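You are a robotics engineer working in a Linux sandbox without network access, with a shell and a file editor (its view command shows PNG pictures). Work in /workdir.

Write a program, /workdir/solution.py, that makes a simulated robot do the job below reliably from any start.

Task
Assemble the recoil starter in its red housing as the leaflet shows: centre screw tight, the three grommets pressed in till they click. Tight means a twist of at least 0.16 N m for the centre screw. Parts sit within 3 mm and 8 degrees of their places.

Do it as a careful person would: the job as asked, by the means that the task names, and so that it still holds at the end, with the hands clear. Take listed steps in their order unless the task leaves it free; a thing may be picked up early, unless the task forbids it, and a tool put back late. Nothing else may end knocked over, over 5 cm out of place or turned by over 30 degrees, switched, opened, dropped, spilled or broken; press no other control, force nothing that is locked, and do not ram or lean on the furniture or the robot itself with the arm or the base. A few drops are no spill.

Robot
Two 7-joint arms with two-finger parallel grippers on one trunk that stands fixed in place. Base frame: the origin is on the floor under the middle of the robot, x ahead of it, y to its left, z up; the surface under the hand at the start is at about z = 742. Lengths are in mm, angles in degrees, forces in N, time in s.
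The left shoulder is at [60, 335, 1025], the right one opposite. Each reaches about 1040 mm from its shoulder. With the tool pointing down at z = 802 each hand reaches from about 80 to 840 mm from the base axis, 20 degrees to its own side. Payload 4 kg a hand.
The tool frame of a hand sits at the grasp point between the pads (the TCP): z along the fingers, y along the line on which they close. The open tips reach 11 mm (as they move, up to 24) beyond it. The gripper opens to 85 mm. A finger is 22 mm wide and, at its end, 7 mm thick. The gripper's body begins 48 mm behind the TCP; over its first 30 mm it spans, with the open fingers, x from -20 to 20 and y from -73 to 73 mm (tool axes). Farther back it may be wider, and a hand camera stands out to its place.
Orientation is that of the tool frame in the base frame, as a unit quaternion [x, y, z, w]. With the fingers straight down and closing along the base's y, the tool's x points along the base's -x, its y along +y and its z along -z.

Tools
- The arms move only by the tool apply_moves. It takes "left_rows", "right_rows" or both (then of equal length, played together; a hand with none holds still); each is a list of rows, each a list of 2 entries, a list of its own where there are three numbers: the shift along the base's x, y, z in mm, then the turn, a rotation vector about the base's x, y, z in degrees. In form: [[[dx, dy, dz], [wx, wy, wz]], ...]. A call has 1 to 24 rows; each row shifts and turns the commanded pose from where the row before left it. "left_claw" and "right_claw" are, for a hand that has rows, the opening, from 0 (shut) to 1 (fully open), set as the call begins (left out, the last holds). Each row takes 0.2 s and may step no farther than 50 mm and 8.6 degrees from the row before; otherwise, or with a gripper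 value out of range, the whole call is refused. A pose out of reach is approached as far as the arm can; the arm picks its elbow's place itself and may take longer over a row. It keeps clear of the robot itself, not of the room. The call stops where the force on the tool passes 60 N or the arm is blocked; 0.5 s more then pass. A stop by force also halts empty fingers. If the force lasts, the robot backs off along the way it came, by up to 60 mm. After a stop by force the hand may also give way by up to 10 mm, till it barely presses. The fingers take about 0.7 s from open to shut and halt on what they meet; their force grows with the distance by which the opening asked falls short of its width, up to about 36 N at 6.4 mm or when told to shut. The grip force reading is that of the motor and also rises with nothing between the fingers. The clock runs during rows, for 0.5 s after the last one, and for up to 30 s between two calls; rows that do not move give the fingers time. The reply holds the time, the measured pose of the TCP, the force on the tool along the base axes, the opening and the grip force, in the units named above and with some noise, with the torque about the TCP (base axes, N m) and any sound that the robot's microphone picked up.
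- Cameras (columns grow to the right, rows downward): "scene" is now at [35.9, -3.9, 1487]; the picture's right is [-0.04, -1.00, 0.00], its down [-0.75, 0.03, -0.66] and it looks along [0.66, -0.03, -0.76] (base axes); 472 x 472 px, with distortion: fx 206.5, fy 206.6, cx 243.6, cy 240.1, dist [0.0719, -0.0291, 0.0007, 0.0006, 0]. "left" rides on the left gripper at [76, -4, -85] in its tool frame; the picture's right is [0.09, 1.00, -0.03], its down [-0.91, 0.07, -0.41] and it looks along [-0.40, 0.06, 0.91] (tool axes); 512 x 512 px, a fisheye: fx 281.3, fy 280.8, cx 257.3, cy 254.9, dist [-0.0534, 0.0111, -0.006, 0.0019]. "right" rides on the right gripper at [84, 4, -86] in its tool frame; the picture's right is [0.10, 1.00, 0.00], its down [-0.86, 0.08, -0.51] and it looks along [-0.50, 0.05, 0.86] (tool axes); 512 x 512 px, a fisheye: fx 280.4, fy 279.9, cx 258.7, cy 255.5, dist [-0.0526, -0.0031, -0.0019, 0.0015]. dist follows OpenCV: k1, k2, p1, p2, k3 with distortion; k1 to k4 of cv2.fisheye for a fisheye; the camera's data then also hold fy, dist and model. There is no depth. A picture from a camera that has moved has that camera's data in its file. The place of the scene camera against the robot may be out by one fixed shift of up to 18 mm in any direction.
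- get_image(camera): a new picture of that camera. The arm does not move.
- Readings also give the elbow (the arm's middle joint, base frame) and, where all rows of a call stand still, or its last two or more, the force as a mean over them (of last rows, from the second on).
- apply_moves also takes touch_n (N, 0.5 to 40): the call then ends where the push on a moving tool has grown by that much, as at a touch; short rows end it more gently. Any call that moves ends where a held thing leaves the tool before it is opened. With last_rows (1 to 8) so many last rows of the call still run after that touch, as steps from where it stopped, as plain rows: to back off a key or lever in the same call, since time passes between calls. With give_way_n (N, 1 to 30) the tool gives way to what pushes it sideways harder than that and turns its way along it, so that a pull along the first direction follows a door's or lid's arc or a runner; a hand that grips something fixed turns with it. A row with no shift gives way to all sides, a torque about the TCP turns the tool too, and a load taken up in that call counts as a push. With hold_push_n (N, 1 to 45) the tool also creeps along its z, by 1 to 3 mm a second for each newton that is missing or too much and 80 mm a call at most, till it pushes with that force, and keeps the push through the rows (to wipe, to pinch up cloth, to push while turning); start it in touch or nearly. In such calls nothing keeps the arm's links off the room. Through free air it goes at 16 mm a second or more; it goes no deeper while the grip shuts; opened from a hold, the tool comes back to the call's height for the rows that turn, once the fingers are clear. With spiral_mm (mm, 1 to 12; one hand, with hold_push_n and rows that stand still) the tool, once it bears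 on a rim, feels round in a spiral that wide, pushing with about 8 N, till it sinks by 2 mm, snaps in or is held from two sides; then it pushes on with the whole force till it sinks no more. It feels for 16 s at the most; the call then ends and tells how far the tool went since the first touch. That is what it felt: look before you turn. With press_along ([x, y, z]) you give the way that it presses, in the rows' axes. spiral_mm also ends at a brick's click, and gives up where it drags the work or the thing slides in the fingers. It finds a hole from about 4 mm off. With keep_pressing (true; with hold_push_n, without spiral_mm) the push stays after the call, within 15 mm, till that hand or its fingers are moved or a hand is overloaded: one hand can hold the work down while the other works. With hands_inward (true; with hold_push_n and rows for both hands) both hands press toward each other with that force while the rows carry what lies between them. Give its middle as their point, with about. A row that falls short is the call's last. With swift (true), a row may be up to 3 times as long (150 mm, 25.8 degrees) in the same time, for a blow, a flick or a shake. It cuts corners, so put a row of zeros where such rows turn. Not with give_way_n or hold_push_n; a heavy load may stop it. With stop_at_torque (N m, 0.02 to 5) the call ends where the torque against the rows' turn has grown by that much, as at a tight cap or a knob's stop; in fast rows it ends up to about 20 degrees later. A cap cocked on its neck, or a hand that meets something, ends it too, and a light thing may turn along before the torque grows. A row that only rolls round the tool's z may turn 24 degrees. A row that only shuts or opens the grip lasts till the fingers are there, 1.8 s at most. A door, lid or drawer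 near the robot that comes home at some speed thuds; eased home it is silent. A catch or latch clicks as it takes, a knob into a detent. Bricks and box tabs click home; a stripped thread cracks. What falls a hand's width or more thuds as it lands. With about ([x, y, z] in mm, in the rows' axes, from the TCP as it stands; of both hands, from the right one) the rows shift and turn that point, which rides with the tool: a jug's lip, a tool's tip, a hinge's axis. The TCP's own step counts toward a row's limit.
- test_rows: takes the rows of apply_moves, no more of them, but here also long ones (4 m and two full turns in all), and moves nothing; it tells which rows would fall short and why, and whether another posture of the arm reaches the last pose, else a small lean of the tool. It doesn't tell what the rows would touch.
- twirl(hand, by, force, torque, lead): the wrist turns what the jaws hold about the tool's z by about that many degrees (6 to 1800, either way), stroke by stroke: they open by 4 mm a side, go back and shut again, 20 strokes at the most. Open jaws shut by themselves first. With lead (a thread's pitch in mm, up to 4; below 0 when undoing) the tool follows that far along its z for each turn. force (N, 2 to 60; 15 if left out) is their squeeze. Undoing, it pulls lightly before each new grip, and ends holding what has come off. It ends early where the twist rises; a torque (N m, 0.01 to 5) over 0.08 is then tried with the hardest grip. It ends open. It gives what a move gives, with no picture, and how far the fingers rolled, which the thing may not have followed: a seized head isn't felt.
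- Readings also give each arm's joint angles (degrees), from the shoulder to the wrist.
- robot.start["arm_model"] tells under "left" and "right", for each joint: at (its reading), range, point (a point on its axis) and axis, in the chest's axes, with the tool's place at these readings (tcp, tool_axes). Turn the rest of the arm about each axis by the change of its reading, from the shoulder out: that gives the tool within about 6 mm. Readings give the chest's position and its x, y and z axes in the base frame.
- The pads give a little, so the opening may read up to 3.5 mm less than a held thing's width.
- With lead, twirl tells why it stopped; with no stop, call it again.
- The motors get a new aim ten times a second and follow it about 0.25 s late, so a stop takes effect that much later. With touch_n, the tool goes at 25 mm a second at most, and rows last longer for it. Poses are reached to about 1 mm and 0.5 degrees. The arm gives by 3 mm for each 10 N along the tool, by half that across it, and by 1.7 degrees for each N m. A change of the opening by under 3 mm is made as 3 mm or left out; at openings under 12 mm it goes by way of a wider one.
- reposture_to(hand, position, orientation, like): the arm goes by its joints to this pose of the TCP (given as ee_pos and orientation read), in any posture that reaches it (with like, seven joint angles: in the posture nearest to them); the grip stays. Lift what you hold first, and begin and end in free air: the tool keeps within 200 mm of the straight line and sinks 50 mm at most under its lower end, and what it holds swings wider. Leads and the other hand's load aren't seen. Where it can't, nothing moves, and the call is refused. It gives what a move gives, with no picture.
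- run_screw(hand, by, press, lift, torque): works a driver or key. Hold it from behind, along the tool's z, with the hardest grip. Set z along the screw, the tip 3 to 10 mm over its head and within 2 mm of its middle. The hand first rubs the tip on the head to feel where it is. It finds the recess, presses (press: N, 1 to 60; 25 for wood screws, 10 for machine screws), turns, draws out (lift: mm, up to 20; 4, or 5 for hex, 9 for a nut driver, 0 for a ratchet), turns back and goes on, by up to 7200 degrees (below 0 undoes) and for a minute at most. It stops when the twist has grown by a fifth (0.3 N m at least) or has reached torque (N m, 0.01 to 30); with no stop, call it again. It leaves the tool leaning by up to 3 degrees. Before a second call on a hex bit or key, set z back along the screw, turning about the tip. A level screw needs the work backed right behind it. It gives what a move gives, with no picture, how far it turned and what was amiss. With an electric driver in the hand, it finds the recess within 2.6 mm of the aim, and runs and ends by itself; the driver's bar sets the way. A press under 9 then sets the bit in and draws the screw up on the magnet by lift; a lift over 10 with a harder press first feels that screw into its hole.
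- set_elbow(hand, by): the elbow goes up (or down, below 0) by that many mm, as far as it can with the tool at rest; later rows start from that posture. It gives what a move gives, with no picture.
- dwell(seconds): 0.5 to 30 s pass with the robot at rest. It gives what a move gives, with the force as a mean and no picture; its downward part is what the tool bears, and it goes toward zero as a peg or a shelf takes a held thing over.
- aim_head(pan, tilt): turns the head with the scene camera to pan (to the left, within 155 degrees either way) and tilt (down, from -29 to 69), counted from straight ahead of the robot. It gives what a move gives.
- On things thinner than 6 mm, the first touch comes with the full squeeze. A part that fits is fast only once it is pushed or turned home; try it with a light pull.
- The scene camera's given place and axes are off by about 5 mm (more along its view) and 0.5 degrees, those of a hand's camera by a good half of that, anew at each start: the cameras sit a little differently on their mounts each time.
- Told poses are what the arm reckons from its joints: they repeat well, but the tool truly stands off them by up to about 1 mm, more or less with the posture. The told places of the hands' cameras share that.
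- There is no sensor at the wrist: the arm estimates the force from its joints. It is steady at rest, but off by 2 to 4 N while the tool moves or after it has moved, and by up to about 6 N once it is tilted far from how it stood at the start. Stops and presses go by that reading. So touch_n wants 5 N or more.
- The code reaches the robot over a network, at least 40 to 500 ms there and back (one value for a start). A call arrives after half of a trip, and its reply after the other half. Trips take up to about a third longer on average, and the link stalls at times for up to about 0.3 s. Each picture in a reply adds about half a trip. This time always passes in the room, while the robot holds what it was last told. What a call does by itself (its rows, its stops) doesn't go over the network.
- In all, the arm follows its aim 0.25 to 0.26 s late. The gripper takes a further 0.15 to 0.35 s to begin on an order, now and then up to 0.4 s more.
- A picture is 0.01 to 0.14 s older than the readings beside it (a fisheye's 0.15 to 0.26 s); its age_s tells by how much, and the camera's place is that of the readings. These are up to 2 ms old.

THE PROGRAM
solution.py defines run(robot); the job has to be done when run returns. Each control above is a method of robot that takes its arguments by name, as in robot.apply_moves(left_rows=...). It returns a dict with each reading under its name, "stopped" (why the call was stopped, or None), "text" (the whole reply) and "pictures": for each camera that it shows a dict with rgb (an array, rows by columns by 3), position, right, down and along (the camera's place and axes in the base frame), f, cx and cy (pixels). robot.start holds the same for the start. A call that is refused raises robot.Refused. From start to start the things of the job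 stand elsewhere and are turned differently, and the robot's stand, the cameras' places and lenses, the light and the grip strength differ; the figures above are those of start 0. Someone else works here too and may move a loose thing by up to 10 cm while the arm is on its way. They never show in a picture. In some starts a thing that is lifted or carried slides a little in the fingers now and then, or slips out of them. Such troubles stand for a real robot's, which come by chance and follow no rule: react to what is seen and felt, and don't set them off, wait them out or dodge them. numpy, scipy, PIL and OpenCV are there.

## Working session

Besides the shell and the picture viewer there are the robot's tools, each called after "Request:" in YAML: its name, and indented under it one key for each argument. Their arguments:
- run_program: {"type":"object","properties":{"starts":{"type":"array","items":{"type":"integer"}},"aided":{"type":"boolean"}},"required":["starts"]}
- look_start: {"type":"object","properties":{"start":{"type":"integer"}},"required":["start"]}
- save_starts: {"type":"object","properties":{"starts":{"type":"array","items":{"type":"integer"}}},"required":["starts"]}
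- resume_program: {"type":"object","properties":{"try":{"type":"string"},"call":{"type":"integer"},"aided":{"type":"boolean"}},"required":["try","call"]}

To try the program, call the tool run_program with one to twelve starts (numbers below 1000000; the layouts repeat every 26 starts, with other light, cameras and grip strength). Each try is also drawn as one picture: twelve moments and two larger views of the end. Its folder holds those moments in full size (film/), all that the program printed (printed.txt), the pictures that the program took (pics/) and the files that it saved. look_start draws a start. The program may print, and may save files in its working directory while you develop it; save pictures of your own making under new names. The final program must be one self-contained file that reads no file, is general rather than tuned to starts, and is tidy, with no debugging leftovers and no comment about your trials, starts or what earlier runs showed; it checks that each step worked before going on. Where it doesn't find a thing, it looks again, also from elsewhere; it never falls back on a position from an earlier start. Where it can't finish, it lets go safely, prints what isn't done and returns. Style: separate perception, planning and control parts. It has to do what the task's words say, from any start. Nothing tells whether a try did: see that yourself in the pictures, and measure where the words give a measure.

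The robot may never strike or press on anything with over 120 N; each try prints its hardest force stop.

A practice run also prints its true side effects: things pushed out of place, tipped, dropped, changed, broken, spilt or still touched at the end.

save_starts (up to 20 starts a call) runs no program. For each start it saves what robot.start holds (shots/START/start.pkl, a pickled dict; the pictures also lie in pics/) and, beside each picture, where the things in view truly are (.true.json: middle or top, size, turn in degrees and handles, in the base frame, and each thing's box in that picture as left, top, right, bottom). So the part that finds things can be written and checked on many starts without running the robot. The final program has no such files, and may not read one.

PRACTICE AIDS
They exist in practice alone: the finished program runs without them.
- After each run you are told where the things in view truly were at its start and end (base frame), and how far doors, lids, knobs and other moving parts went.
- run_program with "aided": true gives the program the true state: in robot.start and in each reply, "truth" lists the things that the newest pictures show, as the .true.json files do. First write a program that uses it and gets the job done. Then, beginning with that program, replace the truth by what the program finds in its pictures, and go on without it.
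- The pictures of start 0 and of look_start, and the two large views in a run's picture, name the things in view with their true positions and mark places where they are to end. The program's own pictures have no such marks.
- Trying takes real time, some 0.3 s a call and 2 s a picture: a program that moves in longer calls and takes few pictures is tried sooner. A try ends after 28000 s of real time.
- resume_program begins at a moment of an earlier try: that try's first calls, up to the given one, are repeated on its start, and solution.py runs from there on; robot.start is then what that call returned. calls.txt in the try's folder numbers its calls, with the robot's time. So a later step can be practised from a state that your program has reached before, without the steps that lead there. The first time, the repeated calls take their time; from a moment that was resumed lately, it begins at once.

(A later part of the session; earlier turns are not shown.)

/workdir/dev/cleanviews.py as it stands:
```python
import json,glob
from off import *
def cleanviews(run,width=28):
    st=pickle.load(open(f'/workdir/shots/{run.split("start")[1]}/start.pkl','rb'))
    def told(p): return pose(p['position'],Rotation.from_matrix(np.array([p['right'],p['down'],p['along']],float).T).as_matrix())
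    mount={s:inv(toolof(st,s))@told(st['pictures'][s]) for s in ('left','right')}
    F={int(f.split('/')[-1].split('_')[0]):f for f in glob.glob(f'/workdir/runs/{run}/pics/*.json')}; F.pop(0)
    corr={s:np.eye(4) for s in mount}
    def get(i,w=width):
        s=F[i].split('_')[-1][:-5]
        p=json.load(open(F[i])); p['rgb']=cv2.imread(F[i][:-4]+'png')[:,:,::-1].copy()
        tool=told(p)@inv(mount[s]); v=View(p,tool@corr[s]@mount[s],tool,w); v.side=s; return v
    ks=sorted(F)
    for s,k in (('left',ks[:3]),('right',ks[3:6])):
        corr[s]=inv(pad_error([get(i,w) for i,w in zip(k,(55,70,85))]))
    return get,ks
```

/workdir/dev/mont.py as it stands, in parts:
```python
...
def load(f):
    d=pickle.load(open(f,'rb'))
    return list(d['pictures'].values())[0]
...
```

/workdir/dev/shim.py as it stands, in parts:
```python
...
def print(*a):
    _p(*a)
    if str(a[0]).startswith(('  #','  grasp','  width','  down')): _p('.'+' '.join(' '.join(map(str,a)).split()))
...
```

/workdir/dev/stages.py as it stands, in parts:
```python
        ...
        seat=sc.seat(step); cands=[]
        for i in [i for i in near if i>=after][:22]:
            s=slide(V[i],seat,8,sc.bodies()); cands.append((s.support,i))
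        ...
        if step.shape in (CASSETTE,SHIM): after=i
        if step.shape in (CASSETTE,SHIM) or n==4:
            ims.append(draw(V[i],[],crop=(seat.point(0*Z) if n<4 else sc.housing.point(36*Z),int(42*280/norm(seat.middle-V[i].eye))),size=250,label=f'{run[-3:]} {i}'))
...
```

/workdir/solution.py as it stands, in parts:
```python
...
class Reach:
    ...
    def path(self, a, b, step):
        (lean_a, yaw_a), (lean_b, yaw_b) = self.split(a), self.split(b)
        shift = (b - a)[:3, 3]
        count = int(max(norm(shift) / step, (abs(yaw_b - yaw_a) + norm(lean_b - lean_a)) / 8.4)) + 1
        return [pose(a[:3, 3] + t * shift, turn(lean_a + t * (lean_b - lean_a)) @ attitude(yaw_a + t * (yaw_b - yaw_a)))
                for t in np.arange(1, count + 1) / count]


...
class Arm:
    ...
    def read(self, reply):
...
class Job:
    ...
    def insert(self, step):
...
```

View /tmp/a.png

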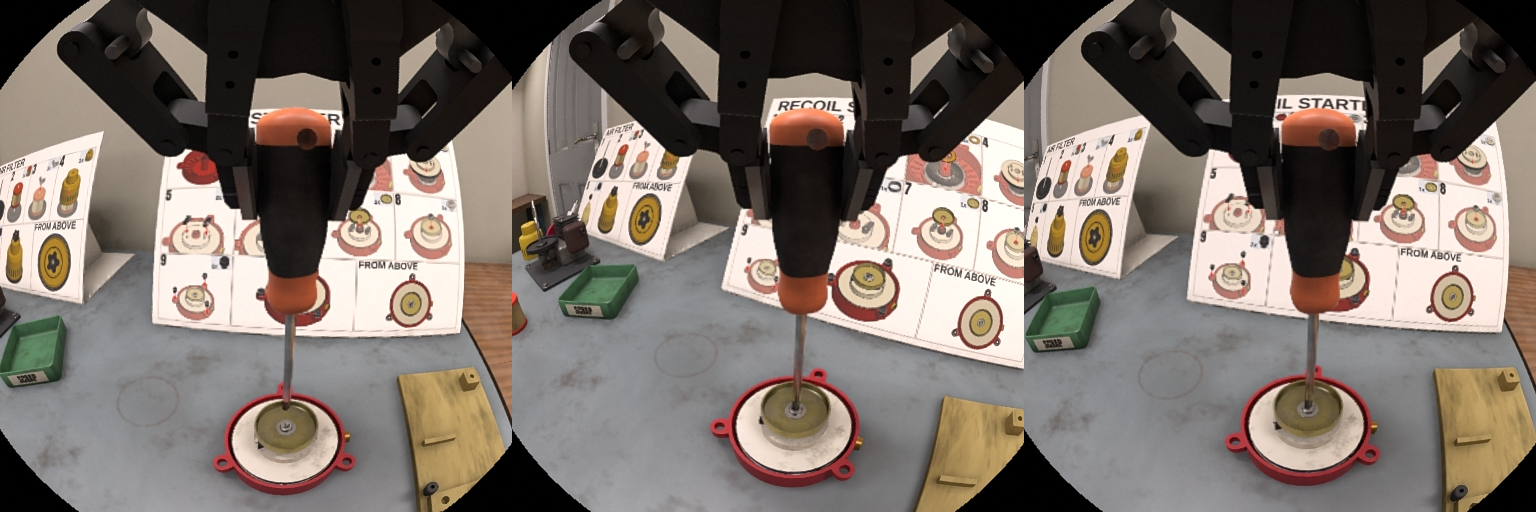

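```bash
cd /workdir && sed -i 's/\[i for i in near if i>=after\]\[:22\]/[i for i in near if i>=after][:22 if n<2 else 40]/; s/or n==4:/or n==5:/; s/if step.shape in (CASSETTE,SHIM) or n==5:/if step.shape is SHIM or n in (4,5):/' dev/stages.py && (./py dev/stages.py /tmp/s1.png 062_start{210,212,223} & ./py dev/stages.py /tmp/s2.png 062_start{225,228,229}; wait); python -c "
import cv2,numpy as np
cv2.imwrite('/tmp/a.png',np.vstack([cv2.imread('/tmp/s1.png'),cv2.imread('/tmp/s2.png')]))"
cat > /tmp/r6.py <<'EOF'
import sys,re; sys.path.insert(0,'/workdir/dev')
from off import *
for s in (162,164,167,169,170,172):
    d=f'/workdir/runs/057_start{s}/'; t=open(d+'dbg.txt').read(); log=pickle.load(open(d+'log.pkl','rb'))
    a=int(re.findall(r'  tip True.*call (\d+)',t)[-1]); b=int(re.findall(r'== put the screwdriver back (\d+)',t)[0])
    R=[log[i][2] for i in range(a,b) if log[i][0]=='apply_moves' and log[i+1][0]=='get_image']
    print(s,'tz',[r['left_wrist_torque'][2] for r in R],'F last',R[-1]['left_contact_force'],'free',log[b][2]['left_wrist_torque'][2])
EOF
./py /tmp/r6.py; cmp solution.py /tmp/solution_060.py && cmp solution.py runs/062_start210/solution.py && echo same; grep -nE "open\(|pickle|truth|#D|start [0-9]|import " solution.py; grep -nE "^\s*#" solution.py | cut -c1-140 | grep -v "====\|----"; sed -n 1,14p solution.py
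```

```text
162 tz [0.32, 0.31, 0.4, 0.56, 0.46] F last [1.6, -1.9, 23.8] free -0.12
164 tz [0.03, 0.38, 0.51, 0.47, 0.47] F last [1.7, -1.2, 22.1] free 0.26
167 tz [0.01, 0.2, -0.03, 0.02, -0.01, 0.06, -0.09, 0.03, 0.14, 0.21, 0.14] F last [-3.3, -2.5, 22.6] free -0.32
169 tz [0.13, 0.2, 0.19, -0.02, 0.14, 0.0, 0.23, -0.07, -0.2, -0.01, 0.16, 0.34, 0.37, 0.25] F last [-1.2, 0.5, 23.2] free -0.22
170 tz [0.42, 0.2, 0.45, 0.21, 0.31, 0.09, 0.05, 0.09, 0.25, 0.33, 0.24, 0.08] F last [4.3, -0.1, 24.4] free -0.33
172 tz [0.29, -0.07, 0.18, 0.02, -0.2, -0.05, -0.02, 0.19, 0.36, 0.13, 0.44] F last [2.4, -2.0, 22.0] free -0.01
same
6:from copy import copy
7:from dataclasses import dataclass, replace
8:from functools import cached_property, lru_cache
9:from itertools import product
11:import cv2
12:import numpy as np
13:from numpy.lib.stride_tricks import sliding_window_view
14:from numpy.linalg import inv, norm
15:from scipy.spatial.transform import Rotation
18:# Geometry
294:# The parts at their nominal size.  The whole kit shares one scale, which is measured.
327:# In the tray's frame: the bench from its front edge to the foot of the leaflet.
380:# Perception: cameras, and fitting shapes to the edges in their pictures
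385:# The colours that a thing can show: ranges of log(red / green), log(red / blue) and brightness.
694:# Perception: finding and following the things on the bench
703:# The leans in which a thing rests on a level face, and those in which it may rest against something.
1155:# Planning: what an arm reaches, and how the fingers keep clear of things
1700:# The screw is first stood in the post; it is home when the top of its flange is at this height.
1714:# Control: the moves of one arm
1920:# Control: the job
1924:# Under this push, the housing's friction on the bench holds about twice the twist that the screw needs.
1926:# The tight screw takes the housing along by about this angle before the screwdriver stops.
1928:# The jaws first shut by only this much more than a part's width, so that they do not mangle one that they miss.
"""Assemble the recoil starter in its red housing.

Lengths are in mm, angles in degrees and forces in N.  A pose is a 4 x 4 matrix
that takes a thing's own frame to the robot's base frame.
"""
from copy import copy
from dataclasses import dataclass, replace
from functools import cached_property, lru_cache
from itertools import product

import cv2
import numpy as np
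from numpy.lib.stride_tricks import sliding_window_view
from numpy.linalg import inv, norm
```

View /tmp/a.png

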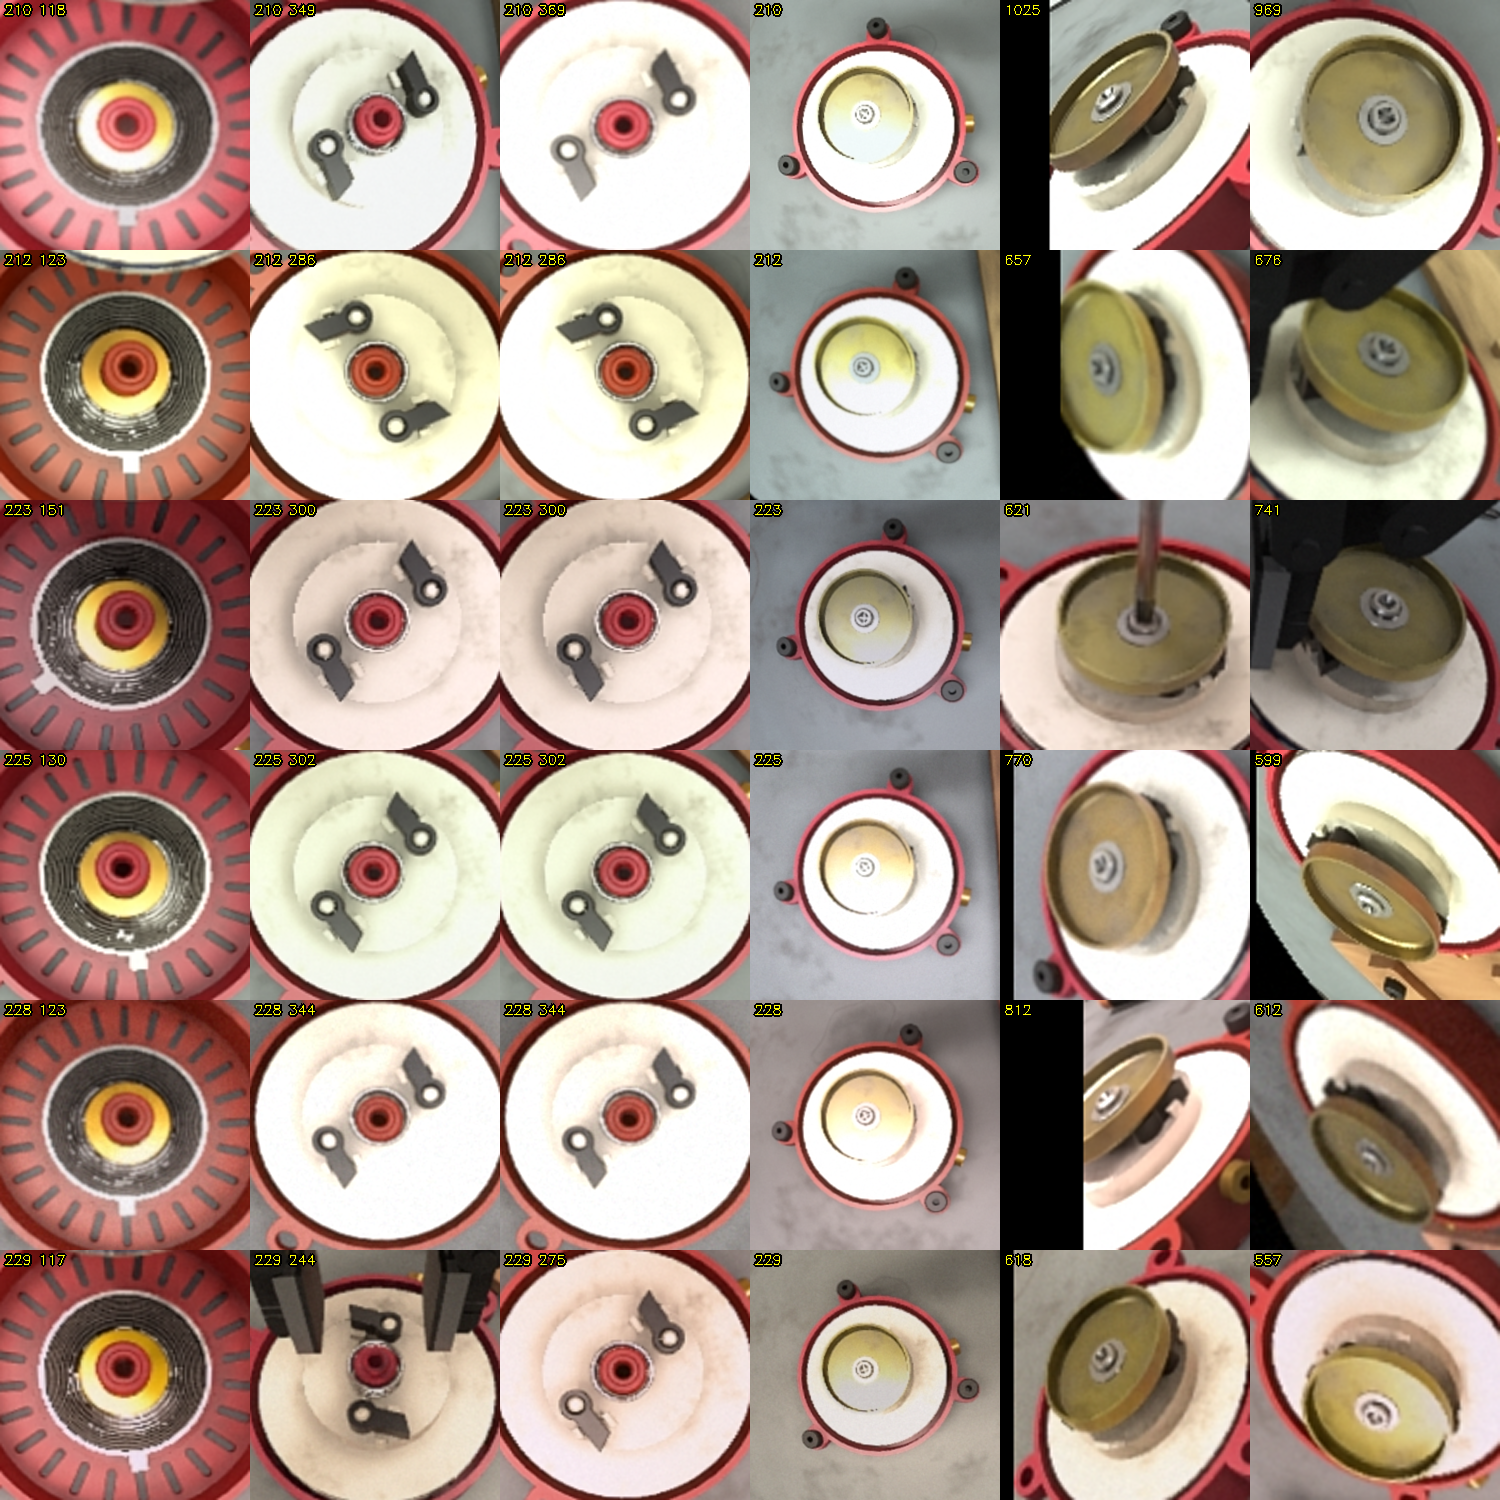

